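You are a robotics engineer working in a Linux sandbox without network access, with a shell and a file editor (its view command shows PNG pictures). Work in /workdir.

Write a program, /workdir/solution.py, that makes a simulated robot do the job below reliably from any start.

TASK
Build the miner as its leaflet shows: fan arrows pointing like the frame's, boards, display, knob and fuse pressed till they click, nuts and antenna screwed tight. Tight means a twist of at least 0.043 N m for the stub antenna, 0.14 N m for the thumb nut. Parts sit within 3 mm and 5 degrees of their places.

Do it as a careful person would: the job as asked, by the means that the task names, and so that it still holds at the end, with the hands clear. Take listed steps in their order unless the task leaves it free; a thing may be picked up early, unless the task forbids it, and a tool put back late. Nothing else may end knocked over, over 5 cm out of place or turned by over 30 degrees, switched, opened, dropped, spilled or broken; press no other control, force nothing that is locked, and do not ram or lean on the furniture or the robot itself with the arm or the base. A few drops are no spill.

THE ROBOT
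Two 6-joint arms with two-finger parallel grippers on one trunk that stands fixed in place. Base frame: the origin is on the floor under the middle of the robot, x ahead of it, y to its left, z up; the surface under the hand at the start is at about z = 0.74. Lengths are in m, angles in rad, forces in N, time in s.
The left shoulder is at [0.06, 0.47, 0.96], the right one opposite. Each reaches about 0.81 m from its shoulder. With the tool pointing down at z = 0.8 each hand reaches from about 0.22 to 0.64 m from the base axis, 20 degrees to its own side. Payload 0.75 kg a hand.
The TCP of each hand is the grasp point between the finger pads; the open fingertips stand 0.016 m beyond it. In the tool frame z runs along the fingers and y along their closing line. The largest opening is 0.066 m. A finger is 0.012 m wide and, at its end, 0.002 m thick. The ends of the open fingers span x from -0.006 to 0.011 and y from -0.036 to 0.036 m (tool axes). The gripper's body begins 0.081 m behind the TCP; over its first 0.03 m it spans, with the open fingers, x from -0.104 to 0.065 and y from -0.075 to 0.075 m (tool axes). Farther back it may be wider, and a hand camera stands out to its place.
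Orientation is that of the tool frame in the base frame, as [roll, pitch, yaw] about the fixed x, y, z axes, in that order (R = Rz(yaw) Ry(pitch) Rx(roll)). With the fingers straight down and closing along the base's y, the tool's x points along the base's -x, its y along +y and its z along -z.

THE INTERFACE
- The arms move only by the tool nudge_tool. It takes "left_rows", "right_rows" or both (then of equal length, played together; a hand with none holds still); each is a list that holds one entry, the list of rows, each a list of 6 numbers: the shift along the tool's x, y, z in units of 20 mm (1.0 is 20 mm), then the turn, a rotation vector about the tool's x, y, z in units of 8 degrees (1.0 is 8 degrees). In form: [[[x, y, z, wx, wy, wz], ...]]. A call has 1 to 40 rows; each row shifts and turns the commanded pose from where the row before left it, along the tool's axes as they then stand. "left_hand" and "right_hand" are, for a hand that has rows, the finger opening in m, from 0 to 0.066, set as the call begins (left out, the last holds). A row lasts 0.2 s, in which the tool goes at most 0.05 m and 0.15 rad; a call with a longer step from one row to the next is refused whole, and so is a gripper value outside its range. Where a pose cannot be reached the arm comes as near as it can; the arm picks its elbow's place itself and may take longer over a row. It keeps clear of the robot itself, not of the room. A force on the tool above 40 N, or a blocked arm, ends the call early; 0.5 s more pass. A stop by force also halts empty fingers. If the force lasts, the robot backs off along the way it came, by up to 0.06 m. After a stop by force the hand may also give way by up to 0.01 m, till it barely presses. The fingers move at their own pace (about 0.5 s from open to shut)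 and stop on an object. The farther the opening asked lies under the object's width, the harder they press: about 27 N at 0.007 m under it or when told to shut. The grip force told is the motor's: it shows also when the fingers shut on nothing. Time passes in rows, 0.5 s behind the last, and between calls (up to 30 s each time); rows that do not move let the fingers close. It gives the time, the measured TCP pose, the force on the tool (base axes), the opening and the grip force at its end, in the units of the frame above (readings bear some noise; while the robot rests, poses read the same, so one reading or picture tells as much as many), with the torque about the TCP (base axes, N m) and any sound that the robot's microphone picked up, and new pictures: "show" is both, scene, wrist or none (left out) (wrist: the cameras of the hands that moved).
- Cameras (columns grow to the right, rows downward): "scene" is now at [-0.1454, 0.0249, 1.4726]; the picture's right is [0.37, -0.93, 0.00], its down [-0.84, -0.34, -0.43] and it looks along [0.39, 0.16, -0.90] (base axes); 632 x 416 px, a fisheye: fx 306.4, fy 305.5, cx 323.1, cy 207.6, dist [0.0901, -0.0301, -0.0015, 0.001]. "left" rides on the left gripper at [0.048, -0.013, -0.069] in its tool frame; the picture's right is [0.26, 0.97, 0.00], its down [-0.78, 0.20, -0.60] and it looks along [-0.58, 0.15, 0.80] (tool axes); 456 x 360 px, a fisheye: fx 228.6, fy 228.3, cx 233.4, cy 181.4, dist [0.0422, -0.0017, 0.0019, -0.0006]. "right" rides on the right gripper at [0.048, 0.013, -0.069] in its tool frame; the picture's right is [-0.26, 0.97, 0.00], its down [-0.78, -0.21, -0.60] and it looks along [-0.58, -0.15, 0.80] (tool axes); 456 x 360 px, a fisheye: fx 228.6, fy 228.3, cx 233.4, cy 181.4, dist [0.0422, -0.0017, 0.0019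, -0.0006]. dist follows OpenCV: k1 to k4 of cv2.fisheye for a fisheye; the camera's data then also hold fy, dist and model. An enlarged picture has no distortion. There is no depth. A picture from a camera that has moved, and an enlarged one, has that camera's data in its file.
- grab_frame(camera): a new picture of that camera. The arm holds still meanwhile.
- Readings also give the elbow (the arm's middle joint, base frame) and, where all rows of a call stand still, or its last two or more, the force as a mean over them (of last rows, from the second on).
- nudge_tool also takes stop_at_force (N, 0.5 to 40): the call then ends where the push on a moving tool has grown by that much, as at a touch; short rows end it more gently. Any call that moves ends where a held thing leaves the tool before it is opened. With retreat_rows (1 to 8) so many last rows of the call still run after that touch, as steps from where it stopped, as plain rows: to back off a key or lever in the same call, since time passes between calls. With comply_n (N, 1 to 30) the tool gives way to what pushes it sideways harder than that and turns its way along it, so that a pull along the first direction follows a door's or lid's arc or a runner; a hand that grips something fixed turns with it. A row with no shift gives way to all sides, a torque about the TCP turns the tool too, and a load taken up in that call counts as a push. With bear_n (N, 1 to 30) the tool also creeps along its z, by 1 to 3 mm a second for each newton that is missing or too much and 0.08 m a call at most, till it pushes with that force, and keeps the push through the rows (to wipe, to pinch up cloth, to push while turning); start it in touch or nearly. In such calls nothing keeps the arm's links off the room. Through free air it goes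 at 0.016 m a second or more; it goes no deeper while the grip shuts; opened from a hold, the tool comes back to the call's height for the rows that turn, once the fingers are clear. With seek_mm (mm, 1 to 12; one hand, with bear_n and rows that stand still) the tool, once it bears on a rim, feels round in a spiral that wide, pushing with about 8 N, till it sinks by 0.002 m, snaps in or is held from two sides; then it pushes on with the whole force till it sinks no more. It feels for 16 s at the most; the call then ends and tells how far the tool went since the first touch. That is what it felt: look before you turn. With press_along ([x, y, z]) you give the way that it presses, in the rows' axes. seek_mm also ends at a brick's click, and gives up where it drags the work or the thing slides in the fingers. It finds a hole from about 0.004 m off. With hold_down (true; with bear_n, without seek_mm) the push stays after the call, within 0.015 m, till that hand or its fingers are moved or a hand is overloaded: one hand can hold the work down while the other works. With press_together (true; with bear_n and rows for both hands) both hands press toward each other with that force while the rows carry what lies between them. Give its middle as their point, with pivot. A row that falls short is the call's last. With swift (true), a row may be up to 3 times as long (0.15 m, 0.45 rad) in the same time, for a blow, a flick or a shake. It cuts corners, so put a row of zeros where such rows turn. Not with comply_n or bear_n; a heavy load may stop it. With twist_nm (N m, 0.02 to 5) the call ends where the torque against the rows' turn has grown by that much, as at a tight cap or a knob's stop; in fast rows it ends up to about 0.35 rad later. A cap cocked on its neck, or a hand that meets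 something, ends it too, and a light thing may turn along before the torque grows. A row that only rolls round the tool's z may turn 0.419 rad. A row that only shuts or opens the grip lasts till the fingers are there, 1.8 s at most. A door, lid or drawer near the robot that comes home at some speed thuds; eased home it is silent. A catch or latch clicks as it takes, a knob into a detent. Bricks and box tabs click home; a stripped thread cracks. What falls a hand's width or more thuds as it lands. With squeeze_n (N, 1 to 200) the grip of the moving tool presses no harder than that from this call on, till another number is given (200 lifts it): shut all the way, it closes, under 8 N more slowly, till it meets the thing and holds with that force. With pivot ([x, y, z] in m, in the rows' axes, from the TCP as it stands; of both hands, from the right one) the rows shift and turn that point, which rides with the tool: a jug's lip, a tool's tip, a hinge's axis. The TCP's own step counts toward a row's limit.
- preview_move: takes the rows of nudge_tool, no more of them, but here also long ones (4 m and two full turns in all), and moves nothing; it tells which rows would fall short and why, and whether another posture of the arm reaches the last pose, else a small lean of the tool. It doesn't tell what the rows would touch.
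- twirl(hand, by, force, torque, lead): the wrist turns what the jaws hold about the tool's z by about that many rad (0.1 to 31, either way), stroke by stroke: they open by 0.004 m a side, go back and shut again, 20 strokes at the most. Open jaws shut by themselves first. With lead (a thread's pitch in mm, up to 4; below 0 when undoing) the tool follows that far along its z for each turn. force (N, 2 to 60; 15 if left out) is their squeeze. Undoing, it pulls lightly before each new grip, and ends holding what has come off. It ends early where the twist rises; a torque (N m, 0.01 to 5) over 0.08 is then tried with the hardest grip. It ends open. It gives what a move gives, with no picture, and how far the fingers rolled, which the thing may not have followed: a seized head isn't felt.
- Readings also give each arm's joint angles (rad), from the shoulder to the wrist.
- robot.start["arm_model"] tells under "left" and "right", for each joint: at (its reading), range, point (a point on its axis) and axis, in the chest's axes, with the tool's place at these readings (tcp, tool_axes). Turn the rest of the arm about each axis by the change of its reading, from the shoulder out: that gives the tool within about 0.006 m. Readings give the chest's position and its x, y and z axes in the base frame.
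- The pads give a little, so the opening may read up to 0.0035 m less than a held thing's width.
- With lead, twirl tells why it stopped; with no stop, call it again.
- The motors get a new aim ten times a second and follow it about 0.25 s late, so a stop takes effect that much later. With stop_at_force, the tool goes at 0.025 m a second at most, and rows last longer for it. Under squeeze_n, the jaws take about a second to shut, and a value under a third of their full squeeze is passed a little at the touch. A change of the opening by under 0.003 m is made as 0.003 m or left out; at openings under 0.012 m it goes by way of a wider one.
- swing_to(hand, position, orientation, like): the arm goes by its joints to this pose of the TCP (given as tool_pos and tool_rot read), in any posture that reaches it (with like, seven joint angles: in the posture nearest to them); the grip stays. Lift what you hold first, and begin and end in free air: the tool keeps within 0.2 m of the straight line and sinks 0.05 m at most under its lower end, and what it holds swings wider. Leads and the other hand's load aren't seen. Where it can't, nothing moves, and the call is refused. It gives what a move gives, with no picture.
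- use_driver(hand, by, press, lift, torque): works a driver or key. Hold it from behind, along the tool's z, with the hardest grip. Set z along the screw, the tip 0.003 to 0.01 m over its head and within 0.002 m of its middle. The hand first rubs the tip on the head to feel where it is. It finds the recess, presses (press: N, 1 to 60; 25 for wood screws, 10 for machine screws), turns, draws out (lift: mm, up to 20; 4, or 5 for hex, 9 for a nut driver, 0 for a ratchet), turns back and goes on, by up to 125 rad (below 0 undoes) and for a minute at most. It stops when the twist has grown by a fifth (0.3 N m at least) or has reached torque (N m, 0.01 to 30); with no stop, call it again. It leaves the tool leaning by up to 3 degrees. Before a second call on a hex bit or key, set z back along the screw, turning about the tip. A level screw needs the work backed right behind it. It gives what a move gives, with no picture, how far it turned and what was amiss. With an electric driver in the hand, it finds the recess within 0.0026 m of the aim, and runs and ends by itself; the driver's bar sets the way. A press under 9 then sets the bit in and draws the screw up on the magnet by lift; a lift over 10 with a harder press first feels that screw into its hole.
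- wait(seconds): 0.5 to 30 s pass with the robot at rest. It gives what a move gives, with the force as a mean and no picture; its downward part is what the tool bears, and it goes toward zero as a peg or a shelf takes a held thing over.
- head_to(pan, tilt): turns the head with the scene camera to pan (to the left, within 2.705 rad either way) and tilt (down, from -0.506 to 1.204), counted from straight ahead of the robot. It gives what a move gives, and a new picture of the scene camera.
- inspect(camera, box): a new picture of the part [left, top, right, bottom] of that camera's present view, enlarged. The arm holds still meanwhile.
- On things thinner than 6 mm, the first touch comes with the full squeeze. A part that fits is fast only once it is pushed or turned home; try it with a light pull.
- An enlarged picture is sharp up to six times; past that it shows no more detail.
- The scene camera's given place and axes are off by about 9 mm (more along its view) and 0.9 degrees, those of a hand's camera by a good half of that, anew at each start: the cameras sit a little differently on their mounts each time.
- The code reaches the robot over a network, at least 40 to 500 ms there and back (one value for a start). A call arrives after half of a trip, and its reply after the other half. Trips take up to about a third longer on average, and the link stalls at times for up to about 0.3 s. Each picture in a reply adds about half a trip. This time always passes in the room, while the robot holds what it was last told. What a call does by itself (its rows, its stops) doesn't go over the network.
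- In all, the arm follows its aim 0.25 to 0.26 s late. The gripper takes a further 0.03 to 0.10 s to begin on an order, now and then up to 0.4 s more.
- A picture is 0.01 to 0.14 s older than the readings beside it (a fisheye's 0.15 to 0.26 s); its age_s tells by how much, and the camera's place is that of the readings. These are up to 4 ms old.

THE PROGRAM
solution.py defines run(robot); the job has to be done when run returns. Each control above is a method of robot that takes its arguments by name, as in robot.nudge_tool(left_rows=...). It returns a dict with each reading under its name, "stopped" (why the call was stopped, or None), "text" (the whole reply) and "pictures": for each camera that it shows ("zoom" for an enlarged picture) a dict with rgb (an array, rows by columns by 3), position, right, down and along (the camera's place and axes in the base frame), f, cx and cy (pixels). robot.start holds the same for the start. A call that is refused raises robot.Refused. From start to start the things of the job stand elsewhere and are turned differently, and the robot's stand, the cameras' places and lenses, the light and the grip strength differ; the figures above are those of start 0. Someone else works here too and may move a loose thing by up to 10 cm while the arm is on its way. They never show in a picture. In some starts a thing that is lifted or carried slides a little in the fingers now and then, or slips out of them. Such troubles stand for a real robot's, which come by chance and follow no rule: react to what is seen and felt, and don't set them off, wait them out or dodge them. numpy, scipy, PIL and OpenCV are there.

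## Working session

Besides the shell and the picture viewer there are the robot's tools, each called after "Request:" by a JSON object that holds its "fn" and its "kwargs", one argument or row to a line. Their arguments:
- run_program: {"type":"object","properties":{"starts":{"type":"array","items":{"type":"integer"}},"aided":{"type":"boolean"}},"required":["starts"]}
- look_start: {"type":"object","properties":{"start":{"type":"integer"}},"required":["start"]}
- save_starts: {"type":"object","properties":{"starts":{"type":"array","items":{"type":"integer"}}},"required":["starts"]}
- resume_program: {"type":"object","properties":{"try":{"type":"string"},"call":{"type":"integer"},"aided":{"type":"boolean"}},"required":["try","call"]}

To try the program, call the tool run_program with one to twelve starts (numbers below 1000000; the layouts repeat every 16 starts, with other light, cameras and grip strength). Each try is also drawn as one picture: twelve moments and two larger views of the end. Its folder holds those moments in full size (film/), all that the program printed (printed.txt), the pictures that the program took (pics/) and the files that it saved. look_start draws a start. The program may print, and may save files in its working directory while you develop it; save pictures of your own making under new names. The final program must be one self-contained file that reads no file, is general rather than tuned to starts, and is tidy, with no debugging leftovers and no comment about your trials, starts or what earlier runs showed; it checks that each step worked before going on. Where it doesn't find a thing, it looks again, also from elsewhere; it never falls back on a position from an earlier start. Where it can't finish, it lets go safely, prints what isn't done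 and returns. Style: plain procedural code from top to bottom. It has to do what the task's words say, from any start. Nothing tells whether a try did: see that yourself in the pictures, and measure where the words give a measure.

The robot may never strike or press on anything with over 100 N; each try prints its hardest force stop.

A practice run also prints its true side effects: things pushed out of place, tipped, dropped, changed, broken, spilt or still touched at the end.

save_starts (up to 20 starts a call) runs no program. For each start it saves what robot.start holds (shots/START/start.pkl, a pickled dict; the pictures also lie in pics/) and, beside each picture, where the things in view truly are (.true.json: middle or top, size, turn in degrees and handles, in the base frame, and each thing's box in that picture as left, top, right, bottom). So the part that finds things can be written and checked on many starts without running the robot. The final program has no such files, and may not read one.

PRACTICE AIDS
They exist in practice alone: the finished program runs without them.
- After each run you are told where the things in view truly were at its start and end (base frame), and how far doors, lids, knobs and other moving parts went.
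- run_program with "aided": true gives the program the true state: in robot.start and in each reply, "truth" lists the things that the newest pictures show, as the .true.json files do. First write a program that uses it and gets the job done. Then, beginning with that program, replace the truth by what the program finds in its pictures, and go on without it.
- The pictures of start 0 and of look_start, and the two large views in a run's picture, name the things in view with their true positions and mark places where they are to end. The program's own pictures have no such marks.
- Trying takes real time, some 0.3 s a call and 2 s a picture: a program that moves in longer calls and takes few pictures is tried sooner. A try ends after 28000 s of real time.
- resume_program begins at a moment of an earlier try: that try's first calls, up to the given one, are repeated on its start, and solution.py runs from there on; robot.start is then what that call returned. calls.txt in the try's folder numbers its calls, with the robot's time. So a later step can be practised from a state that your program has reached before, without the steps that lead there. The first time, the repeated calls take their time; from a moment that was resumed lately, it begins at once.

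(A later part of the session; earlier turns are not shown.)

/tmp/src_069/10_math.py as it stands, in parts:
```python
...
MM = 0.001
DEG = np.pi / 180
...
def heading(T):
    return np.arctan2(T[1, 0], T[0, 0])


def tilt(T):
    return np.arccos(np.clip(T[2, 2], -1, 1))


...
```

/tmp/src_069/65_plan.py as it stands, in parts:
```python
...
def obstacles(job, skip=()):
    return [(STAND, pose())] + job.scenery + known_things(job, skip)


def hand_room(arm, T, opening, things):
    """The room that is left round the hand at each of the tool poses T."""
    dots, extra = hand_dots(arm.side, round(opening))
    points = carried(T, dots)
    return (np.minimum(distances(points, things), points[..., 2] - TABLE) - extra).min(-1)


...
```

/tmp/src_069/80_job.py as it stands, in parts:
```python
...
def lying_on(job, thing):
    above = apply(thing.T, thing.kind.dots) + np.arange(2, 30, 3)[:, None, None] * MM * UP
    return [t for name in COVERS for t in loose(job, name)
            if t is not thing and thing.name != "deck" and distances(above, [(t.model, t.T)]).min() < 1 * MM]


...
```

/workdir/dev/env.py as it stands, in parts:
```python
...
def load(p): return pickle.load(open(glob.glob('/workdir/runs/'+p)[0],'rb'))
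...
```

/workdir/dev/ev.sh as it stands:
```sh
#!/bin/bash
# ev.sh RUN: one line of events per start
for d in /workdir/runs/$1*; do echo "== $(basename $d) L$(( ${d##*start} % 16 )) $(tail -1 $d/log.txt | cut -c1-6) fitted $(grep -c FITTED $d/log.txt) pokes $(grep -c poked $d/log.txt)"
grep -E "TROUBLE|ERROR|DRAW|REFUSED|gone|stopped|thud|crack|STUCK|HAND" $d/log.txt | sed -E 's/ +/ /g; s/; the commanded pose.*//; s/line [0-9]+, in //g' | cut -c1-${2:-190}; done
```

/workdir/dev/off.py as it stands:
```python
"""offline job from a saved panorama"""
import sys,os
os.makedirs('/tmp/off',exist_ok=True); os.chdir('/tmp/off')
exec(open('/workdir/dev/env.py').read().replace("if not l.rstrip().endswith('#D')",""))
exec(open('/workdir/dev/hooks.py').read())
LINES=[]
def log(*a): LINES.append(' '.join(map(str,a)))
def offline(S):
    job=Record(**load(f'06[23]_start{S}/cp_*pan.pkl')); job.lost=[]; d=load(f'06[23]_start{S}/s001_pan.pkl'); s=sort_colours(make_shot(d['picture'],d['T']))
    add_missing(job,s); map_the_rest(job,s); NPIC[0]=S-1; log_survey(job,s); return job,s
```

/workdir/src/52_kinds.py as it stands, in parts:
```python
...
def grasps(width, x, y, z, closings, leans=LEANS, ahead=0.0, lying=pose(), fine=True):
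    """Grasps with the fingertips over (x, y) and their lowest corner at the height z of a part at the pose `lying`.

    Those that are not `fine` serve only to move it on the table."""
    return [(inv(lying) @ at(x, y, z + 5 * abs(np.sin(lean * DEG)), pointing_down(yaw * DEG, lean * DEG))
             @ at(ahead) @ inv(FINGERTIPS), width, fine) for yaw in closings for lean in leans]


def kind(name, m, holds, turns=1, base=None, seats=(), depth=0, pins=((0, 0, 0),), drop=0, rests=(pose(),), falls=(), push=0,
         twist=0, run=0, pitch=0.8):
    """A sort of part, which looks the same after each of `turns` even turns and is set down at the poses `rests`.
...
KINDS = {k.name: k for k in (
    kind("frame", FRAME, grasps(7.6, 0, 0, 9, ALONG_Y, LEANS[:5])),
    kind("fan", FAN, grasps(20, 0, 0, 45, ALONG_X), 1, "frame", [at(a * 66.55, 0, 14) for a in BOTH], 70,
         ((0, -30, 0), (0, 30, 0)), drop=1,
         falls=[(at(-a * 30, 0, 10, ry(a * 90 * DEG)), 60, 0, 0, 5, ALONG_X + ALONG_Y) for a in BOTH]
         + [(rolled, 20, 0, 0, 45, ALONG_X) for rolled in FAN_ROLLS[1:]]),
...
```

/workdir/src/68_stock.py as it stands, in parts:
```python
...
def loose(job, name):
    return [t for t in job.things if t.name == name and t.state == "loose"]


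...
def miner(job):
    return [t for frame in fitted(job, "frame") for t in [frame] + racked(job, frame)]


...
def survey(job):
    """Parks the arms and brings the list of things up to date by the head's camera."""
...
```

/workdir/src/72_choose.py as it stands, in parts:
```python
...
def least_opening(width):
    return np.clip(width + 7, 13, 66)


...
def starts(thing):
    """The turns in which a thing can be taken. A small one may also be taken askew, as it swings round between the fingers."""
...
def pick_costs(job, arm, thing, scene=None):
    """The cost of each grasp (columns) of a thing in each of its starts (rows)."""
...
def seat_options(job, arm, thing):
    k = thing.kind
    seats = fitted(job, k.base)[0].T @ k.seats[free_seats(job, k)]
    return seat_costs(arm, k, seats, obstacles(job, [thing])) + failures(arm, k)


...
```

Request:
{"fn": "run_program", "kwargs": {
  "starts": [96,98,103,104,105,106]
}}

```text
start 96: the program ran to its end; ended at 1926 s after 1143 calls; force stops 4, the hardest at 43 N; side effects: none; picture: runs/071_start96/film.png
truly, at the start (base frame, m): miner frame middle [0.415, 0.1, 0.786], turned -90.0 degrees; case fan middle [0.554, 0.406, 0.77], turned -65.0 degrees; case fan middle [0.279, 0.442, 0.77], turned -6.0 degrees; fan guard middle [0.402, 0.287, 0.78], turned -96.0 degrees; fan guard middle [0.43, 0.285, 0.78], turned -96.0 degrees; copper bus bar middle [0.508, -0.003, 0.744], turned 111.0 degrees; copper bus bar middle [0.516, 0.052, 0.744], turned -116.0 degrees; side panel middle [0.457, 0.282, 0.784], turned -96.0 degrees; side panel middle [0.485, 0.279, 0.784], turned -96.0 degrees; top deck middle [0.47, -0.131, 0.766], turned -95.0 degrees; hash board middle [0.212, 0.251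, 0.78], turned -103.0 degrees; hash board middle [0.248, 0.243, 0.78], turned -103.0 degrees; hash board middle [0.283, 0.235, 0.78], turned -103.0 degrees; thumb nut middle [0.458, -0.374, 0.746], turned -81.0 degrees; thumb nut middle [0.565, -0.134, 0.746], turned 134.0 degrees; control board middle [0.36, -0.132, 0.748], turned 22.0 degrees
truly, at the end (base frame, m): miner frame middle [0.301, -0.023, 0.786], turned 0.0 degrees; case fan middle [0.234, -0.023, 0.784], turned -1.0 degrees; case fan middle [0.367, -0.024, 0.784], turned -1.0 degrees; fan guard middle [0.22, -0.023, 0.789], turned 90.0 degrees; fan guard middle [0.382, -0.024, 0.789], turned -90.0 degrees; copper bus bar middle [0.27, -0.023, 0.819], turned 180.0 degrees; copper bus bar middle [0.331, -0.024, 0.819], turned 180.0 degrees; side panel middle [0.301, 0.016, 0.785], turned 0.0 degrees; side panel middle [0.3, -0.063, 0.785], turned 0.0 degrees; top deck middle [0.301, -0.024, 0.838], turned 0.0 degrees; hash board middle [0.301, -0.005, 0.786], turned 0.0 degrees; hash board middle [0.301, -0.049, 0.786], turned 0.0 degrees; hash board middle [0.301, -0.027, 0.786], turned 0.0 degrees; thumb nut middle [0.231, -0.061, 0.833], turned -134.0 degrees; thumb nut middle [0.371, 0.014, 0.833], turned 54.0 degrees; control board middle [0.295, -0.04, 0.842], turned -1.0 degrees
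Stopped: no hand can take the fuse to its place
Not fitted: fuse (1)

start 98: the program ran to its end; ended at 1579 s after 806 calls; force stops 0; side effects: none; picture: runs/071_start98/film.png
truly, at the start (base frame, m): miner frame middle [0.406, -0.043, 0.786], turned -93.0 degrees; case fan middle [0.476, 0.355, 0.77], turned -148.0 degrees; case fan middle [0.592, 0.243, 0.77], turned 85.0 degrees; fan guard middle [0.377, 0.18, 0.78], turned -77.0 degrees; fan guard middle [0.404, 0.187, 0.78], turned -77.0 degrees; copper bus bar middle [0.293, -0.101, 0.744], turned 2.0 degrees; copper bus bar middle [0.305, -0.517, 0.744], turned -58.0 degrees; side panel middle [0.432, 0.193, 0.784], turned -77.0 degrees; side panel middle [0.459, 0.199, 0.784], turned -77.0 degrees; top deck middle [0.536, -0.345, 0.761], turned 19.0 degrees; hash board middle [0.223, 0.143, 0.78], turned -77.0 degrees; hash board middle [0.258, 0.151, 0.78], turned -77.0 degrees; hash board middle [0.293, 0.159, 0.78], turned -77.0 degrees; thumb nut middle [0.387, -0.235, 0.746], turned 87.0 degrees; control board middle [0.362, -0.254, 0.757], turned -178.0 degrees; display module middle [0.46, -0.174, 0.744], turned 111.0 degrees
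truly, at the end (base frame, m): miner frame middle [0.315, 0.017, 0.786], turned 13.0 degrees; case fan middle [0.38, 0.032, 0.784], turned 12.0 degrees; fan guard middle [0.236, 0.0, 0.789], turned 103.0 degrees; fan guard middle [0.394, 0.035, 0.789], turned -77.0 degrees; copper bus bar middle [0.286, 0.011, 0.819], turned -167.0 degrees; copper bus bar middle [0.345, 0.025, 0.819], turned -167.0 degrees; side panel middle [0.306, 0.056, 0.785], turned 13.0 degrees; side panel middle [0.324, -0.021, 0.785], turned 13.0 degrees; top deck middle [0.315, 0.018, 0.838], turned 13.0 degrees; hash board middle [0.316, 0.014, 0.786], turned 13.0 degrees; hash board middle [0.311, 0.035, 0.786], turned 13.0 degrees; hash board middle [0.321, -0.008, 0.786], turned 13.0 degrees; thumb nut middle [0.388, -0.234, 0.746], turned 89.0 degrees; thumb nut middle [0.255, -0.035, 0.833], turned -163.0 degrees; control board middle [0.272, -0.18, 0.748], turned -120.0 degrees; display module middle [0.46, -0.174, 0.744], turned 111.0 degrees
Stopped: no hand can take the thumb nut to its place
Not fitted: thumb nut (1), control board (1), display (1), knob (1), antenna (1), fuse (1)

start 103: the program ran to its end; ended at 2071 s after 1081 calls; force stops 0; side effects: none; picture: runs/071_start103/film.png
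truly, at the start (base frame, m): miner frame middle [0.509, 0.061, 0.786], turned -78.0 degrees; case fan middle [0.316, 0.42, 0.77], turned -42.0 degrees; case fan middle [0.406, 0.507, 0.77], turned 30.0 degrees; fan guard middle [0.446, 0.312, 0.78], turned -104.0 degrees; fan guard middle [0.473, 0.305, 0.78], turned -104.0 degrees; copper bus bar middle [0.414, 0.018, 0.744], turned 1.0 degrees; copper bus bar middle [0.403, -0.427, 0.744], turned -75.0 degrees; side panel middle [0.5, 0.298, 0.784], turned -104.0 degrees; side panel middle [0.527, 0.291, 0.784], turned -104.0 degrees; top deck middle [0.483, -0.195, 0.766], turned -98.0 degrees; hash board middle [0.253, 0.207, 0.78], turned -87.0 degrees; hash board middle [0.289, 0.209, 0.78], turned -87.0 degrees; hash board middle [0.325, 0.211, 0.78], turned -87.0 degrees; thumb nut middle [0.353, 0.115, 0.746], turned 177.0 degrees; control board middle [0.368, 0.043, 0.748], turned 101.0 degrees; display module middle [0.562, -0.336, 0.744], turned 92.0 degrees
truly, at the end (base frame, m): miner frame middle [0.269, -0.001, 0.786], turned 75.0 degrees; case fan middle [0.286, 0.064, 0.784], turned 75.0 degrees; case fan middle [0.252, -0.065, 0.784], turned 76.0 degrees; fan guard middle [0.289, 0.077, 0.789], turned 165.0 degrees; fan guard middle [0.249, -0.08, 0.789], turned -15.0 degrees; copper bus bar middle [0.262, -0.03, 0.819], turned -105.0 degrees; side panel middle [0.23, 0.009, 0.785], turned 75.0 degrees; side panel middle [0.307, -0.011, 0.785], turned -105.0 degrees; top deck middle [0.268, -0.001, 0.838], turned 75.0 degrees; hash board middle [0.273, -0.002, 0.786], turned 75.0 degrees; hash board middle [0.251, 0.004, 0.786], turned 76.0 degrees; hash board middle [0.294, -0.007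, 0.786], turned 76.0 degrees; thumb nut middle [0.288, -0.078, 0.833], turned -62.0 degrees; thumb nut middle [0.25, 0.076, 0.833], turned 1.0 degrees; control board middle [0.282, -0.011, 0.842], turned 75.0 degrees; display module middle [0.28, -0.02, 0.842], turned 75.0 degrees
The miner is built.

start 104: the program ran to its end; ended at 2204 s after 1052 calls; force stops 0; side effects: none; picture: runs/071_start104/film.png
truly, at the start (base frame, m): miner frame middle [0.415, 0.0, 0.786], turned -90.0 degrees; case fan middle [0.374, 0.339, 0.77], turned -18.0 degrees; case fan middle [0.672, 0.359, 0.77], turned -86.0 degrees; fan guard middle [0.462, 0.257, 0.78], turned -81.0 degrees; fan guard middle [0.489, 0.261, 0.78], turned -81.0 degrees; copper bus bar middle [0.314, -0.068, 0.744], turned 87.0 degrees; copper bus bar middle [0.372, -0.22, 0.744], turned -52.0 degrees; side panel middle [0.517, 0.266, 0.784], turned -81.0 degrees; side panel middle [0.545, 0.27, 0.784], turned -81.0 degrees; top deck middle [0.693, -0.262, 0.761], turned 29.0 degrees; hash board middle [0.259, 0.162, 0.78], turned -89.0 degrees; hash board middle [0.295, 0.162, 0.78], turned -89.0 degrees; hash board middle [0.331, 0.163, 0.78], turned -89.0 degrees; thumb nut middle [0.499, 0.094, 0.746], turned 157.0 degrees; thumb nut middle [0.53, -0.327, 0.746], turned -166.0 degrees; control board middle [0.511, -0.023, 0.748], turned -13.0 degrees
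truly, at the end (base frame, m): miner frame middle [0.304, 0.026, 0.786], turned -1.0 degrees; case fan middle [0.237, 0.028, 0.784], turned -1.0 degrees; case fan middle [0.37, 0.025, 0.784], turned -1.0 degrees; fan guard middle [0.223, 0.028, 0.789], turned 89.0 degrees; fan guard middle [0.384, 0.025, 0.789], turned -91.0 degrees; copper bus bar middle [0.273, 0.027, 0.819], turned 179.0 degrees; copper bus bar middle [0.334, 0.026, 0.819], turned 179.0 degrees; side panel middle [0.304, 0.066, 0.785], turned -1.0 degrees; side panel middle [0.303, -0.013, 0.785], turned -1.0 degrees; top deck middle [0.303, 0.027, 0.838], turned -1.0 degrees; hash board middle [0.304, 0.023, 0.786], turned -1.0 degrees; hash board middle [0.304, 0.045, 0.786], turned -1.0 degrees; hash board middle [0.303, 0.001, 0.786], turned -1.0 degrees; thumb nut middle [0.375, 0.063, 0.833], turned 89.0 degrees; thumb nut middle [0.233, -0.01, 0.833], turned 137.0 degrees; control board middle [0.297, 0.011, 0.842], turned -1.0 degrees
The miner is built.

start 105: the program ran to its end; ended at 1081 s after 524 calls; force stops 0; side effects: none; picture: runs/071_start105/film.png
truly, at the start (base frame, m): miner frame middle [0.426, 0.095, 0.786], turned 21.0 degrees; case fan middle [0.573, 0.47, 0.77], turned 173.0 degrees; case fan middle [0.443, 0.467, 0.77], turned 115.0 degrees; fan guard middle [0.415, 0.343, 0.78], turned -99.0 degrees; fan guard middle [0.443, 0.339, 0.78], turned -99.0 degrees; copper bus bar middle [0.377, -0.199, 0.744], turned -160.0 degrees; copper bus bar middle [0.376, -0.04, 0.744], turned -52.0 degrees; side panel middle [0.47, 0.335, 0.784], turned -99.0 degrees; side panel middle [0.498, 0.331, 0.784], turned -99.0 degrees; top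 deck middle [0.409, -0.065, 0.764], turned 17.0 degrees; hash board middle [0.253, 0.303, 0.78], turned -58.0 degrees; hash board middle [0.283, 0.322, 0.78], turned -58.0 degrees; hash board middle [0.314, 0.342, 0.78], turned -58.0 degrees; thumb nut middle [0.409, -0.388, 0.746], turned -98.0 degrees; thumb nut middle [0.662, -0.222, 0.746], turned -156.0 degrees; control board middle [0.609, -0.245, 0.748], turned 29.0 degrees
truly, at the end (base frame, m): miner frame middle [0.319, 0.039, 0.786], turned 16.0 degrees; case fan middle [0.383, 0.058, 0.784], turned 16.0 degrees; case fan middle [0.255, 0.022, 0.784], turned 16.0 degrees; fan guard middle [0.396, 0.061, 0.789], turned 106.0 degrees; fan guard middle [0.241, 0.018, 0.789], turned 106.0 degrees; copper bus bar middle [0.29, 0.031, 0.819], turned -164.0 degrees; copper bus bar middle [0.372, -0.034, 0.746], turned -84.0 degrees; side panel middle [0.467, 0.335, 0.784], turned -98.0 degrees; side panel middle [0.494, 0.332, 0.784], turned -98.0 degrees; top deck middle [0.297, -0.448, 0.754], turned -91.0 degrees; hash board middle [0.32, 0.036, 0.786], turned 16.0 degrees; hash board middle [0.314, 0.057, 0.786], turned 16.0 degrees; hash board middle [0.326, 0.015, 0.786], turned 16.0 degrees; thumb nut middle [0.409, -0.388, 0.746], turned -98.0 degrees; control board middle [0.609, -0.245, 0.748], turned 29.0 degrees; display module middle [0.533, -0.409, 0.744], turned -78.0 degrees
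Stopped: no hand can take the bus bar to its place
Not fitted: bus bar (1), side panel (2), deck (1), thumb nut (2), control board (1), display (1), knob (1), antenna (1), fuse (1)

start 106: the program ran to its end; ended at 2052 s after 1134 calls; force stops 23, the hardest at 54 N; side effects: none; picture: runs/071_start106/film.png
truly, at the start (base frame, m): miner frame middle [0.418, 0.038, 0.786], turned -157.0 degrees; case fan middle [0.413, 0.396, 0.77], turned 73.0 degrees; case fan middle [0.517, 0.47, 0.77], turned -53.0 degrees; fan guard middle [0.444, 0.266, 0.78], turned -95.0 degrees; fan guard middle [0.472, 0.264, 0.78], turned -95.0 degrees; copper bus bar middle [0.532, -0.063, 0.744], turned 97.0 degrees; copper bus bar middle [0.265, -0.38, 0.744], turned 164.0 degrees; side panel middle [0.5, 0.262, 0.784], turned -95.0 degrees; side panel middle [0.528, 0.259, 0.784], turned -95.0 degrees; top deck middle [0.425, -0.276, 0.761], turned -100.0 degrees; hash board middle [0.293, 0.265, 0.78], turned -97.0 degrees; hash board middle [0.329, 0.26, 0.78], turned -97.0 degrees; hash board middle [0.365, 0.256, 0.78], turned -97.0 degrees; thumb nut middle [0.547, 0.113, 0.746], turned 85.0 degrees; thumb nut middle [0.418, -0.101, 0.746], turned 98.0 degrees; control board middle [0.3, -0.476, 0.748], turned 93.0 degrees
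truly, at the end (base frame, m): miner frame middle [0.358, 0.003, 0.786], turned 13.0 degrees; case fan middle [0.293, -0.011, 0.784], turned 12.0 degrees; case fan middle [0.423, 0.018, 0.784], turned 13.0 degrees; fan guard middle [0.279, -0.015, 0.789], turned 103.0 degrees; fan guard middle [0.437, 0.021, 0.789], turned -77.0 degrees; copper bus bar middle [0.329, -0.004, 0.819], turned -167.0 degrees; side panel middle [0.349, 0.042, 0.785], turned 13.0 degrees; side panel middle [0.367, -0.035, 0.785], turned 13.0 degrees; top deck middle [0.359, 0.002, 0.838], turned 13.0 degrees; hash board middle [0.359, -0.001, 0.786], turned 13.0 degrees; hash board middle [0.354, 0.021, 0.786], turned 13.0 degrees; hash board middle [0.364, -0.022, 0.786], turned 13.0 degrees; thumb nut middle [0.418, 0.055, 0.833], turned -10.0 degrees; thumb nut middle [0.298, -0.05, 0.833], turned 79.0 degrees; control board middle [0.357, -0.014, 0.842], turned 13.0 degrees; display module middle [0.346, -0.017, 0.842], turned 13.0 degrees
The miner is built.
```

```bash
cd /workdir && dev/ev.sh 071 170
```

```text
== 071_start103 L7 [1589] fitted 19 pokes 19
[ 516] HAND at [('left', array([0.33, 0.23, 0.81]), 0.8, 'hash board', array([0.33, 0.22, 0.74]))]
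[ 516] call 363 nudge_tool stopped in row 6 (left hand): the held thing left the tool
[ 516] TROUBLE the hash board has slipped from the left hand
== 071_start104 L8 [1558] fitted 19 pokes 19
== 071_start105 L9 [ 730] fitted 8 pokes 8
[ 635] HAND at [('left', array([0.27, 0.56, 1.1 ]), 65.7, None, None), ('right', array([ 0.37, -0.05, 0.79]), 10.9, 'bus bar', array([ 0.38, -0.04, 0.74]))]
[ 635] call 459 nudge_tool stopped in row 11 (right hand): the held thing left the tool
[ 635] TROUBLE the bus bar has slipped from the right hand
[ 652] TROUBLE no hand can take the bus bar to its place
[ 665] TROUBLE no hand can take the bus bar to its place
[ 679] TROUBLE no hand can take the bus bar to its place
[ 696] TROUBLE no hand can take the bus bar to its place
[ 713] TROUBLE no hand can take the bus bar to its place
[ 730] TROUBLE no hand can take the bus bar to its place
[ 730] STUCK no hand can take the bus bar to its place
== 071_start106 L10 [1524] fitted 19 pokes 19
[ 371] TROUBLE the frame is not where it was
[ 674] call 569 nudge_tool stopped in row 2 (right hand): the force on the tool passed its limit at 42 N (the readings are from after the stop)
[ 676] call 570 swing_to stopped (right hand): the force on the tool passed its limit at 43 N (the readings are from after the stop)
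[ 677] call 571 swing_to stopped (right hand): the force on the tool passed its limit at 50 N (the readings are from after the stop)
[ 679] call 572 swing_to stopped (right hand): the force on the tool passed its limit at 43 N (the readings are from after the stop)
[ 680] call 573 swing_to stopped (right hand): the force on the tool passed its limit at 51 N (the readings are from after the stop)
[ 681] call 574 swing_to stopped (right hand): the force on the tool passed its limit at 43 N (the readings are from after the stop)
[ 682] call 575 swing_to stopped (right hand): the force on the tool passed its limit at 49 N (the readings are from after the stop)
[ 683] call 576 swing_to stopped (right hand): the force on the tool passed its limit at 46 N (the readings are from after the stop)
[ 684] call 577 swing_to stopped (right hand): the force on the tool passed its limit at 46 N (the readings are from after the stop)
[ 686] call 578 swing_to stopped (right hand): the force on the tool passed its limit at 46 N (the readings are from after the stop)
[ 687] call 579 swing_to stopped (right hand): the force on the tool passed its limit at 48 N (the readings are from after the stop)
[ 688] call 580 swing_to stopped (right hand): the force on the tool passed its limit at 48 N (the readings are from after the stop)
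[ 689] call 581 swing_to stopped (right hand): the force on the tool passed its limit at 51 N (the readings are from after the stop)
[ 691] call 582 swing_to stopped (right hand): the force on the tool passed its limit at 47 N (the readings are from after the stop)
[ 692] call 583 swing_to stopped (right hand): the force on the tool passed its limit at 54 N (the readings are from after the stop)
[ 693] call 584 swing_to stopped (right hand): the force on the tool passed its limit at 49 N (the readings are from after the stop)
[ 694] call 585 swing_to stopped (right hand): the force on the tool passed its limit at 49 N (the readings are from after the stop)
[ 696] call 586 swing_to stopped (right hand): the force on the tool passed its limit at 51 N (the readings are from after the stop)
[ 697] call 587 swing_to stopped (right hand): the force on the tool passed its limit at 50 N (the readings are from after the stop)
[ 698] call 588 swing_to stopped (right hand): the force on the tool passed its limit at 50 N (the readings are from after the stop)
[ 699] call 589 swing_to stopped (right hand): the force on the tool passed its limit at 54 N (the readings are from after the stop)
[ 700] call 590 swing_to stopped (right hand): the force on the tool passed its limit at 47 N (the readings are from after the stop)
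[ 701] call 592 swing_to stopped (right hand): the force on the tool passed its limit at 53 N (the readings are from after the stop)
[ 712] TROUBLE the deck is not where it was
== 071_start96 L0 [1437] fitted 18 pokes 18
[ 185] DRAW board rack [8.45 0. 0. ] [62. 62.79 62. 63.58 62. ]
[1140] call 856 swing_to stopped (right hand): the force on the tool passed its limit at 40 N (the readings are from after the stop)
[1146] call 873 swing_to stopped (right hand): the force on the tool passed its limit at 40 N (the readings are from after the stop)
[1147] call 875 swing_to stopped (right hand): the force on the tool passed its limit at 43 N (the readings are from after the stop)
[1148] call 877 swing_to stopped (right hand): the force on the tool passed its limit at 41 N (the readings are from after the stop)
[1149] TROUBLE the fingers missed the display
[1366] TROUBLE no hand can take the fuse to its place
[1377] TROUBLE no hand can take the fuse to its place
[1388] TROUBLE no hand can take the fuse to its place
[1399] TROUBLE no hand can take the fuse to its place
[1411] TROUBLE no hand can take the fuse to its place
[1424] TROUBLE no hand can take the fuse to its place
[1437] TROUBLE no hand can take the fuse to its place
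[1437] STUCK no hand can take the fuse to its place
== 071_start98 L2 [1109] fitted 13 pokes 14
[ 998] TROUBLE no hand can take the thumb nut to its place
[1015] TROUBLE no hand can take the thumb nut to its place
[1033] TROUBLE no hand can take the thumb nut to its place
[1051] TROUBLE no hand can take the thumb nut to its place
[1069] TROUBLE no hand can take the thumb nut to its place
[1090] TROUBLE no hand can take the thumb nut to its place
[1109] TROUBLE no hand can take the thumb nut to its place
[1109] STUCK no hand can take the thumb nut to its place
```

```bash
cd /workdir && cat dev/sh.py; ls runs/071_start96/*survey* runs/071_start96/cp_* | xargs -n1 basename | tr '\n' ' '; echo; sed -n '/call 856/,$p' runs/071_start96/log.txt | grep -vE "locate|arrive|turned|nut off|poke|press|lower" | cut -c1-170 | head -60; grep -B12 "call 856" runs/071_start96/log.txt | cut -c1-170
```

```text
"""sh.py RUN patterns cols height: montage of a run's overlays (kept under 1600 px wide)"""
import sys,glob,cv2,numpy as np
run=sorted(glob.glob(f'/workdir/runs/{sys.argv[1]}*'))[-1] if not sys.argv[1].startswith('/') else sys.argv[1]
fs=[f for p in sys.argv[2].split(',') for f in sorted(glob.glob(f'{run}/{p}*.jpg')+glob.glob(f'{run}/{p}*.png'))]
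h=int(sys.argv[3]); rows=[[]]
for f in fs:
    im=cv2.imread(f); im=cv2.resize(im,(int(im.shape[1]*h/im.shape[0]),h),interpolation=cv2.INTER_AREA); cv2.putText(im,f.split('/')[-1][:-4],(3,14),0,0.45,(0,255,255),1)
    if sum(i.shape[1] for i in rows[-1])+im.shape[1]>1600 and rows[-1]: rows.append([])
    rows[-1].append(im)
rows=[np.hstack(r) for r in rows]; w=max(r.shape[1] for r in rows)
cv2.imwrite('/workdir/dev/m.jpg',np.vstack([np.pad(r,((0,0),(0,w-r.shape[1]),(0,0))) for r in rows]))
cp_0079_ready.pkl cp_0132_frame.pkl cp_0145_hover.pkl cp_0164_fan.pkl cp_0177_hover.pkl cp_0196_fan.pkl cp_0210_hover.pkl cp_0229_fanguard.pkl cp_0244_hover.pkl cp_0263_fanguard.pkl cp_0275_hover.pkl cp_0295_hashboard.pkl cp_0308_hover.pkl cp_0331_hashboard.pkl cp_0345_hover.pkl cp_0368_hashboard.pkl cp_0382_hover.pkl cp_0399_busbar.pkl cp_0413_hover.pkl cp_0432_busbar.pkl cp_0448_hover.pkl cp_0470_sidepanel.pkl cp_0484_hover.pkl cp_0504_sidepanel.pkl cp_0519_hover.pkl cp_0540_deck.pkl cp_0557_hover.pkl cp_0577_held.pkl cp_0657_thumbnut.pkl cp_0688_thumbnut.pkl cp_0700_hover.pkl cp_0722_held.pkl cp_0812_thumbnut.pkl cp_0826_hover.pkl cp_0849_controlboard.pkl cp_0880_trouble.pkl cp_0905_hover.pkl cp_0925_display.pkl cp_0937_hover.pkl cp_0959_knob.pkl cp_0989_antenna.pkl cp_1002_hover.pkl cp_1017_held.pkl cp_1071_antenna.pkl cp_1081_trouble.pkl cp_1091_trouble.pkl cp_1101_trouble.pkl cp_1111_trouble.pkl cp_1121_trouble.pkl cp_1131_trouble.pkl cp_1141_trouble.pkl o001_survey.jpg o026_survey.jpg o118_survey.jpg o144_survey.jpg o157_survey.jpg o171_survey.jpg o172_survey.jpg o173_survey.jpg o174_survey.jpg o175_survey.jpg o176_survey.jpg o177_survey.jpg 
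[1140]   call 856 swing_to stopped (right hand): the force on the tool passed its limit at 40 N (the readings are from after the stop); the commanded pose is now the meas
[1146]   call 873 swing_to stopped (right hand): the force on the tool passed its limit at 40 N (the readings are from after the stop); the commanded pose is now the meas
[1146]     descend 0 58.8 26.9
[1147]   call 875 swing_to stopped (right hand): the force on the tool passed its limit at 43 N (the readings are from after the stop); the commanded pose is now the meas
[1147]     descend 1 58.0 28.5
[1148]   call 877 swing_to stopped (right hand): the force on the tool passed its limit at 41 N (the readings are from after the stop); the commanded pose is now the meas
[1148]     descend 2 57.3 28.2
[1148]   gripped display 0.0 of 36 25.8 [-20.43  16.27 -57.74  -3.38  -5.71  -0.21]
[1149] TROUBLE the fingers missed the display
[1149] checkpoint 0880_trouble call 880
[1161]   group board rack [-1.14  0.01  0.05  0.04 -0.01  0.74] 0.6872970549830067
[1161]   group panel rack [-1.7  -0.29  0.14 -0.03  0.09  1.79] 0.7014270703548162
[1161]   group frame [ 0.66 -0.34  0.11 -0.05 -0.08  0.15] 0.802993899479218
[1162]   survey lacking [] scenery 4 strange 0 blind 30
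[1162] PLAN display right grasp 15 cost 1.2 [ 0.61 -0.32] None
[1168]     descend 0 0.1 1.4
[1169]   gripped display 34.8 of 36 32.7 [-1.33 -0.3  -0.1  -0.06 -0.06  0.32]
[1174]   watch [0.07 0.88 0.46] 0.3599999999996397 4.214165301162678
[1180] checkpoint 0905_hover call 905
[1184]   grip change [-0.37 -0.95  3.92 -7.8   1.81 -0.49] on seat [-1.51  1.06 20.77 -7.73  1.83 -0.55]
[1193]   grip change [-0.37 -0.11  0.86  1.4   0.34 -0.15] on seat [-0.46 -0.3   2.49  1.32  0.5  -0.13]
[1196]   call 919 nudge_tool None heard: snap
[1202]   FITTED display [-0.39 -0.26  0.51 -0.3   0.14  0.17] 0.74
[1202] checkpoint 0925_display call 925
[1204] PLAN knob left grasp 1 cost 0.4 [0.34 0.06] None
[1210]     descend 0 0.7 0.7
[1210]   gripped knob 14.8 of 15.8 32.8 [-0.82 -0.26 -0.56 -0.17  0.14  0.  ]
[1216]   watch [ 0.4  -0.81  0.44] 0.21999999999977993 3.2456094576316947
[1218] checkpoint 0937_hover call 937
[1221]   grip change [ 0.36  0.44  1.66 -0.22  1.12  0.02] on seat [ 0.76  1.44 24.78 -0.22  1.14  0.18]
[1231]   grip change [ 0.27 -0.04  0.05 -0.19  0.25 -0.05] on seat [ 0.02 -0.16  0.43 -0.23  0.15 -0.15]
[1235]   call 953 nudge_tool None heard: snap
[1240]   FITTED knob [-0.32 -0.05 -0.5  -0.41  0.59  0.05] 0.8
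[1240] checkpoint 0959_knob call 959
[1250]   group board rack [-1.15  0.    0.04  0.04 -0.01  0.74] 0.6838573889629938
[1250]   group panel rack [-1.67 -0.31  0.12 -0.03  0.08  1.8 ] 0.694774733834683
[1250]   group frame [ 0.32  0.67  0.23  0.21 -0.15  0.21] 0.7639989248523888
[1251]   survey lacking [] scenery 4 strange 0 blind 31
[1252] PLAN antenna right grasp 2 cost 5.6 [ 0.61 -0.21] [ 0.55 -0.21]
[1258]     descend 0 -0.0 0.3
[1259]   gripped antenna 11.3 of 12.6 32.8 [ 0.05 -0.36  0.02 -0.14 -0.15 -0.08]
[1264] checkpoint 0989_antenna call 989
[1265] PLAN antenna right grasp 0 cost 0.0 [ 0.55 -0.21] None
[1268]     descend 0 -0.7 0.7
[1268]   gripped antenna 11.3 of 12.6 33.3 [-0.11  0.75  0.65  0.26 -0.53  0.09]
[1272]   watch [0.07 0.88 0.46] 0.21999999999977987 2.9528844461796533
[1275] checkpoint 1002_hover call 1002
[1277]   grip change [-0.79 -1.19  0.62  0.25  0.33 -0.23] on seat [-1.33  0.08 20.16  0.41  0.11 -0.52]
[1282]   grip change [ 0.18 -0.31  0.06 -0.14  0.13 -0.21] on seat [-0.12 -0.1   3.51  0.03  0.1  -0.47]
[1296]   NO HELPER
[1296] checkpoint 1017_held call 1017
[1352]   FITTED antenna [ 0.08 -0.13  0.32 -0.02 -0.14  0.02] 0.86
[1352] checkpoint 1071_antenna call 1071
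[1363]   group board rack [-1.15 -0.01  0.04  0.04 -0.01  0.74] 0.6861215886814392
[1363]   group panel rack [-1.71 -0.29  0.15 -0.04  0.1   1.79] 0.7008771426016585
[1363]   group frame [0.96 0.71 0.39 0.13 0.01 0.03] 0.766131866832053
[1363]   survey lacking [] scenery 3 strange 0 blind 28
[1366] TROUBLE no hand can take the fuse to its place
[1366] checkpoint 1081_trouble call 1081
[1373]   group board rack [-1.15  0.    0.04  0.02 -0.02  0.72] 0.6832614295000043
[1123]   lower 1.2 -> 1.4 [-0.18 -0.53  1.43  0.09 -0.33  0.04] [ 0.6 -2.9  5.7]
[1125]   press 10 [ 0.   0.1 -0.4  0.  -0.   0. ] [ 1.3  1.9 13.1] False
[1127]   call 843 nudge_tool None heard: snap
[1127]   press 16 [ 0.4   0.3  -1.3   0.01 -0.11  0.23] [ 0.7  3.  22.6] True
[1134]     locate 0 [ 0.18 -0.29  0.58  0.24 -0.11 -0.  ] l:0.70/600/w1.0 s:0.55/260/w1.0 r:0.67/600/w1.0
[1134]     locate 1 [-0.04  0.08  0.73 -0.03 -0.14 -0.05] l:0.52/600/w1.0 s:0.71/600/w1.0 r:0.53/600/w1.0
[1134]   FITTED control board [ 0.14 -0.03  0.24  0.06 -0.04  0.05] 0.7
[1134] checkpoint 0849_controlboard call 849
[1134] PLAN display right grasp 3 cost 1.1 [ 0.61 -0.32] None
[1138]     locate 0 [ 0.94  1.28 -0.85 -0.22 -0.44 -0.04] r:0.62/600/w1.0
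[1138]     locate 0 [ 0.05 -0.04 -0.21 -0.15 -0.3   0.  ] r:0.62/600/w1.0
[1139]     arrive 0 45.1 22.7
[1140]   call 856 swing_to stopped (right hand): the force on the tool passed its limit at 40 N (the readings are from after the stop); the commanded pose is now the meas
```

```bash
cd /workdir && python3 - <<'E'
import cv2,glob,numpy as np
ims=[cv2.imread(sorted(glob.glob(f'runs/071_start{S}/o*survey.jpg'))[i]) for S,i in ((96,1),(96,-1),(98,-1),(105,-1))]
ims=[cv2.resize(i,(1400,525),interpolation=cv2.INTER_AREA) for i in ims]
cv2.imwrite('dev/m.jpg',np.vstack(ims))
E
```

```text
(no output)
```

View /workdir/dev/m.jpg

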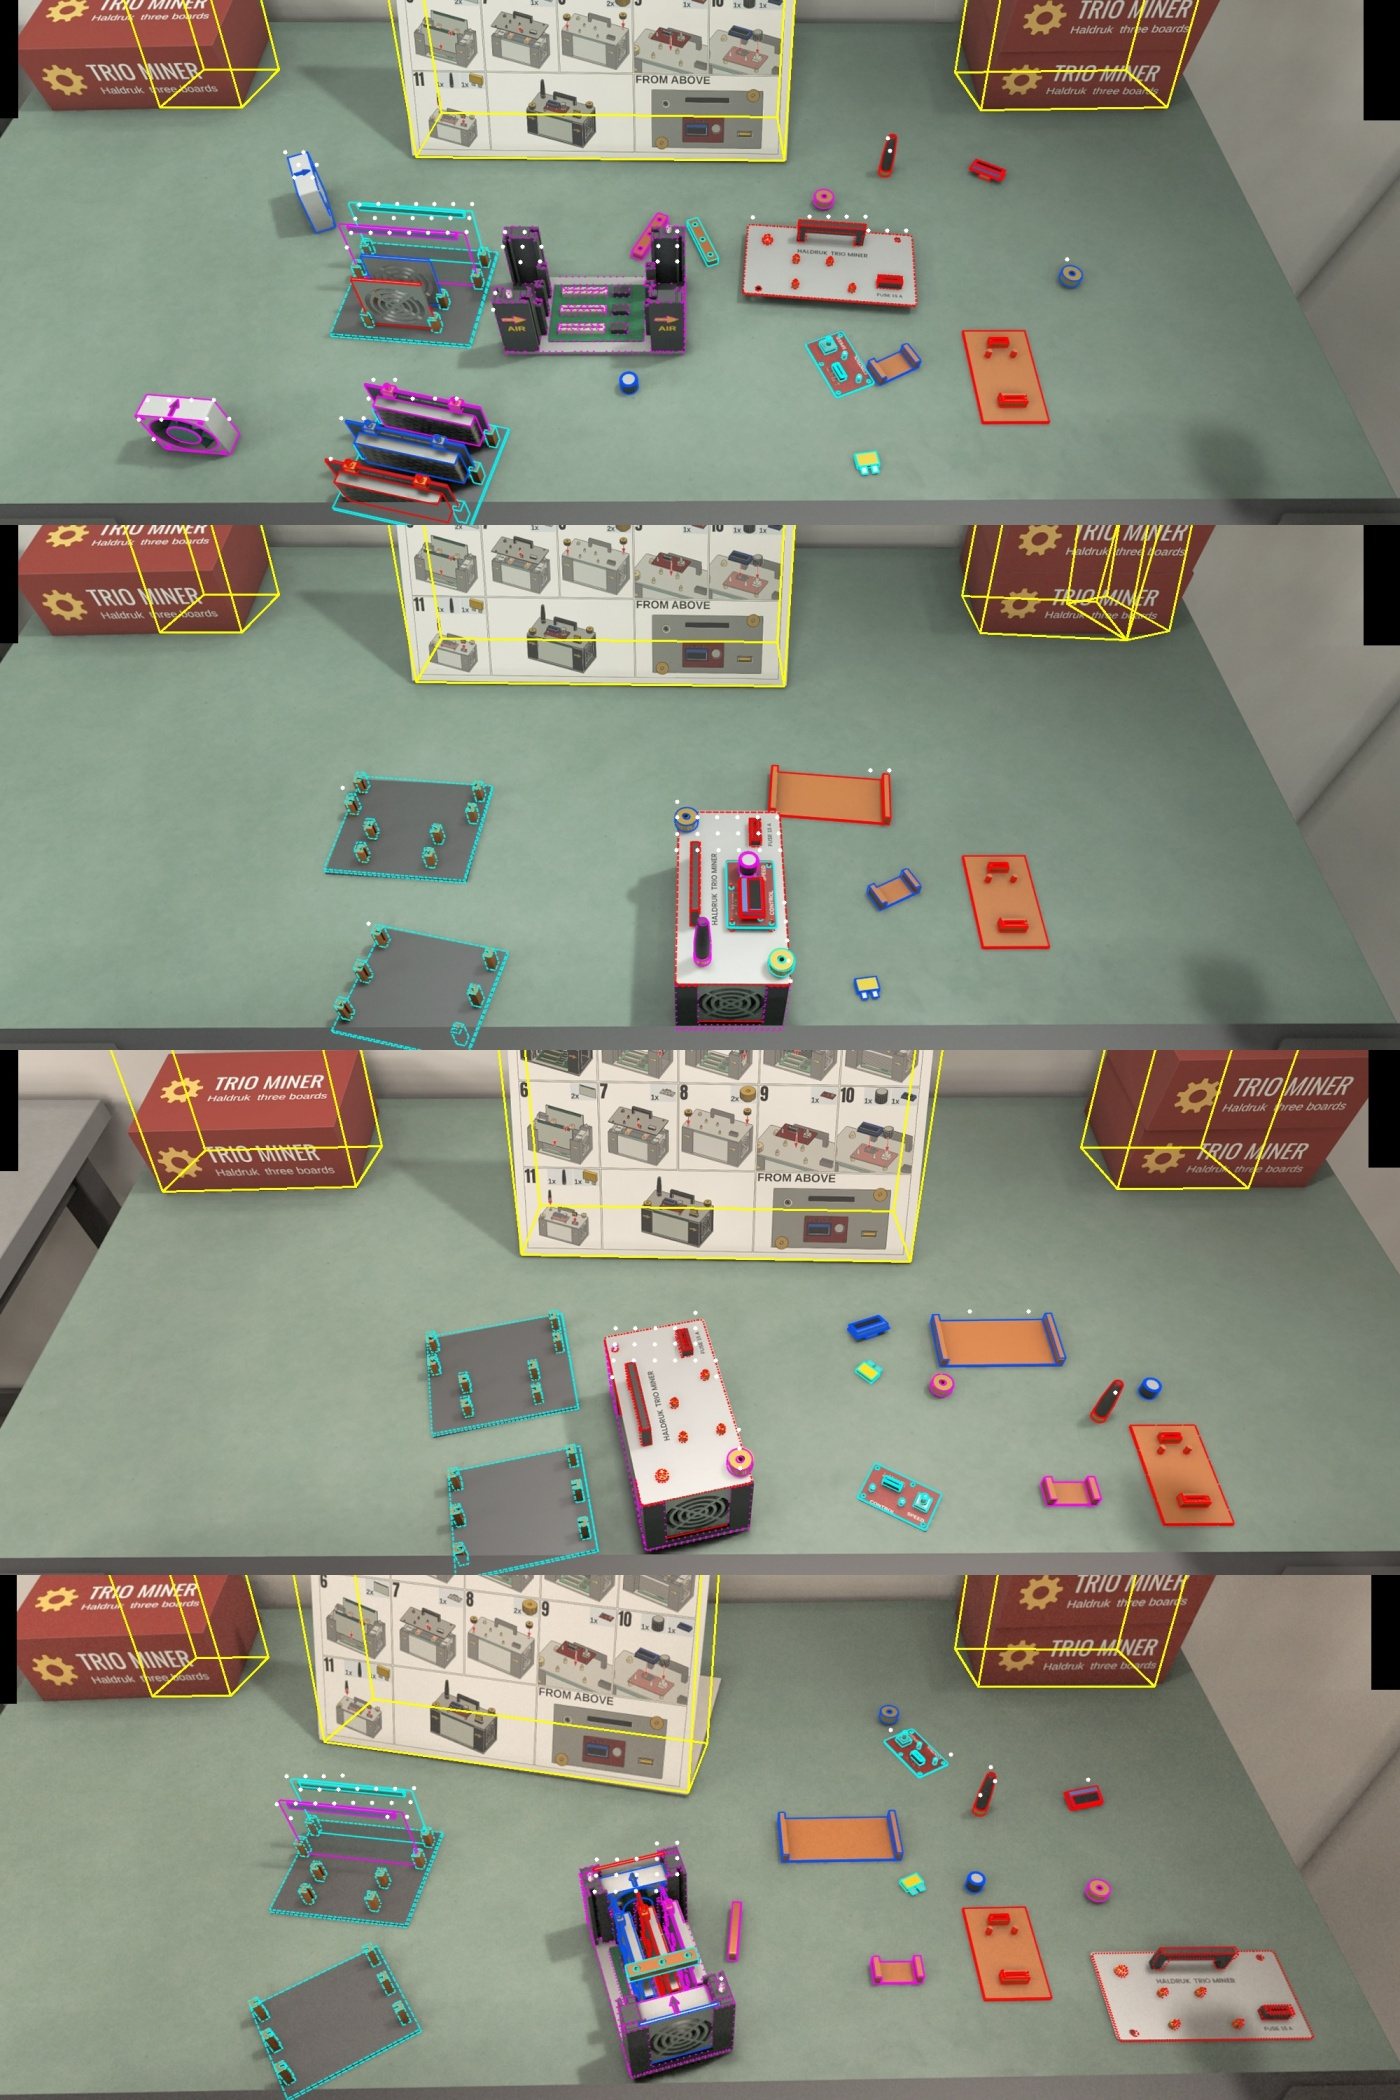

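```bash
cd /workdir && cat dev/env.py; cat src/10_math.py | grep -A3 "^def pointing_down"; cat src/50_kin.py | head -80; cat > /tmp/t3.py <<'E'
exec(open('/workdir/dev/off.py').read())
def getjob(p):
    job=Record(**load(p))
    for t in job.things:
        if t.kind: t.kind=KINDS[t.name]; t.model=t.kind.model
    return job
for p,n in (('071_start96/cp_1141*','fuse'),('071_start98/cp_0794*','thumb nut'),('071_start105/cp_0512*','bus bar')):
    p=p.split('/')[0]+'/'+os.path.basename(sorted(glob.glob('/workdir/runs/'+p.split('/')[0]+'/cp_*trouble*'))[-1])
    job=getjob(p); t=loose(job,n)[0]
    print(p,t.T[:3,3],heading(t.T)/DEG,tilt(t.T)/DEG, 'frame',miner(job)[0].T[:3,3], [x.name for x in lying_on(job,t)])
    for arm in job.arms:
        a,b,c=pick_costs(job,arm,t),pick_costs(job,arm,t,[]),seat_options(job,arm,t)
        print(arm.name,'pick',np.isfinite(a).sum(),'free',np.isfinite(b).sum(),'seat',np.isfinite(c).sum(), np.flatnonzero(np.isfinite(a).any(0)), np.flatnonzero(np.isfinite(c).any((0,1))))
        i,g=np.nonzero(np.isfinite(b))
        if len(i):
            T=(t.T@starts(t))[i]@t.kind.grasps[g]
            r=np.array([hand_room(arm,x,least_opening(w),obstacles(job,[t])) for x,w in zip(T,t.kind.widths[g])]); print('  rooms',np.sort(r)[::-1][:6]/MM, g[np.argsort(-r)[:6]])
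E
python3 /tmp/t3.py
```

```text
import sys,glob,pickle,time,numpy as np,cv2
exec(''.join(l for f in sorted(glob.glob('/workdir/src/*.py')) for l in open(f) if not l.rstrip().endswith('#D')))
np.set_printoptions(precision=2, suppress=True, linewidth=200)
def mmdeg(s): return np.r_[s[:3] / MM, s[3:] / DEG].round(2)
def load(p): return pickle.load(open(glob.glob('/workdir/runs/'+p)[0],'rb'))
def old_panorama(L, F=1500.):
    d=glob.glob(f'/workdir/runs/00[67]_start{L}')[0]; ps=[pickle.load(open(d+f'/t{i}.pkl','rb'))['pictures']['zoom'] for i in range(8)]
    lo=np.min([(-p['cx']*F/p['f'],-p['cy']*F/p['f']) for p in ps],0); hi=np.max([((631-p['cx'])*F/p['f'],(631-p['cy'])*F/p['f']) for p in ps],0)
    size=(hi-lo).astype(int); out=np.zeros((size[1],size[0],3),np.uint8)
    for p in ps:
        s=F/p['f']; M=np.array([[s,0,-p['cx']*s-lo[0]],[0,s,-p['cy']*s-lo[1]]])
        cv2.warpAffine(p['rgb'],M,tuple(map(int,size)),out,cv2.INTER_LINEAR,cv2.BORDER_TRANSPARENT)
    return make_shot(dict(rgb=out,f=F,cx=-lo[0],cy=-lo[1]),camera_pose(ps[0])),ps
# ---------------------------------------------------------------- the arms' geometry

SHOULDER = np.array([0.06, 0.47, 0.96])
UPPER_ARM = np.array([0.05955, 0.0, 0.3])
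FOREARM, HAND = 0.3, 0.2
LOWEST_JOINTS = np.array([-1.9, -1.0, 0.42, -1.6, 0.25, -2.98])
HIGHEST_JOINTS = np.array([1.9, 1.19, 2.7, 1.6, 2.14, 2.98])
SAG = np.array([2.4, 1.7]) * DEG
PLAY = np.array([0.2, 0.7, 0.27, 0.2, 0.15, 0.25]) * DEG
LEAST_STROKE = np.array([0.45, 0.8, 0.6, 0.5, 0.5, 0.5]) * DEG
STROKE = 2.7
STIFFNESS = np.array([80, 215, 230, 60, 85, 20])
MOST_BIAS = np.r_[4 * MM, 4 * MM, 9 * MM, [1.5 * DEG] * 3]
FINGERTIPS = at(4, 0, 14.8)


def shoulder(side):
    return SHOULDER * (1, side, 1)


def linkage(side, q):
    """Elbow, wrist and tool pose for joint angles; `side` is 1 on the left and -1 on the right."""
    q = np.moveaxis(q, -1, 0)
    upper = rz(-side * q[0]) @ ry(q[1])
    fore = upper @ ry(q[2] - np.pi / 2)
    elbow = shoulder(side) + upper @ UPPER_ARM
    wrist = elbow + FOREARM * fore[..., 0]
    R = fore @ rx(-side * q[3]) @ ry(q[4]) @ rx(-side * q[5]) @ ry(np.pi / 2)
    return elbow, wrist, pose(wrist + HAND * R[..., 2], R)


def tool_at(side, q):
    return linkage(side, q)[2]


def joints_for(side, T):
    """The joint angles for tool poses; the arm is stretched out toward those that lie too far."""
    d = T[..., :3, 3] - HAND * T[..., :3, 2] - shoulder(side)
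    upper, crook = norm(UPPER_ARM), np.arctan2(UPPER_ARM[0], UPPER_ARM[2])
    span = np.clip(norm(d), 0.05, upper + FOREARM - 1e-6)
    q0 = -side * np.arctan2(d[..., 1], d[..., 0])
    q1 = (np.arctan2(norm(d[..., :2]), d[..., 2]) - crook
          - np.arccos((upper ** 2 + span ** 2 - FOREARM ** 2) / (2 * upper * span)))
    q2 = np.pi + crook - np.arccos((upper ** 2 + FOREARM ** 2 - span ** 2) / (2 * upper * FOREARM))
    M = flipped(rz(-side * q0) @ ry(q1 + q2 - np.pi / 2)) @ T[..., :3, :3] @ ry(-np.pi / 2)
    return np.stack([q0, q1, q2, -side * np.arctan2(M[..., 1, 0], -M[..., 2, 0]), np.arccos(np.clip(M[..., 0, 0], -1, 1)),
                     -side * np.arctan2(M[..., 0, 1], M[..., 0, 2])], axis=-1)


def true_tool(arm, q):
    """Where the tool really is when the joints read q."""
    return arm.base @ tool_at(arm.side, q + arm.offsets)


def posture(arm, T):
    """What the joints have to read for the tool to really be at T."""
    return joints_for(arm.side, inv(arm.base) @ T) - arm.offsets


def leeway(arm, q):
    """How far a posture is from the nearest limit, in radians; below zero it is out of reach."""
    both = np.minimum(q, q + arm.offsets), np.maximum(q, q + arm.offsets)
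    return np.minimum(both[0] - LOWEST_JOINTS, HIGHEST_JOINTS - both[1]).min(-1)


def sag(side, q):
    """How far shoulder and elbow hang below their command."""
    elbow, wrist, T = linkage(side, q)
    load, hang = (wrist + T[..., :3, 3]) / 2, np.zeros(np.shape(q))
    hang[..., 1] = SAG[0] * norm((load - shoulder(side))[..., :2])
    hang[..., 2] = SAG[1] * norm((load - elbow)[..., :2])
    return hang


def pointing_down(yaw, lean=0.0):
    """The tool's axes with its x toward `yaw` and its fingers leaning toward its x."""
    return rz(yaw) @ rx(np.pi) @ ry(lean)


071_start96/cp_1141_trouble.pkl [ 0.25 -0.15  0.74] 97.62755355068403 90.0 frame [ 0.3  -0.03  0.74] []
left pick 0 free 6 seat 11 [] [ 1  2  3  4  6  7  8  9 18 20 30]
  rooms [-15.72 -18.46 -19.38 -20.3  -21.6  -22.77] [35 47 37 49 39 51]
right pick 0 free 37 seat 24 [] [ 0  1  2  3  4  5  6  7  8  9 18 20 28 30]
  rooms [-1.95 -2.99 -4.57 -5.5  -5.5  -5.9 ] [12 22 21 43 32 48]
071_start98/cp_0804_trouble.pkl [ 0.39 -0.24  0.74] -0.3277468567009834 0.0 frame [0.32 0.02 0.74] []
left pick 0 free 0 seat 17 [] [0]
right pick 152 free 159 seat 0 [ 0  1  2  3  4  5  6  7  8  9 10] []
  rooms [6.36 6.36 6.36 6.36 6.36 6.36] [8 8 8 8 8 8]
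071_start105/cp_0522_trouble.pkl [ 0.37 -0.04  0.75] 173.8771062302564 90.0 frame [0.32 0.04 0.74] []
left pick 14 free 79 seat 14 [22 23 33 35 45 47 57] [0 1 2 3 4 5 6 7 8]
  rooms [3. 3. 3. 3. 3. 3.] [22 45 23 22 33 45]
right pick 69 free 159 seat 11 [22 23 24 26 28 30 33 34 35 36 38 40 42 44 45 46 47 48 50 52 55 56 57 58 60 62 64] [ 0  1  2  3  4  5  6  7  8  9 10]
  rooms [3. 3. 3. 3. 3. 3.] [34 56 58 22 55 44]
```

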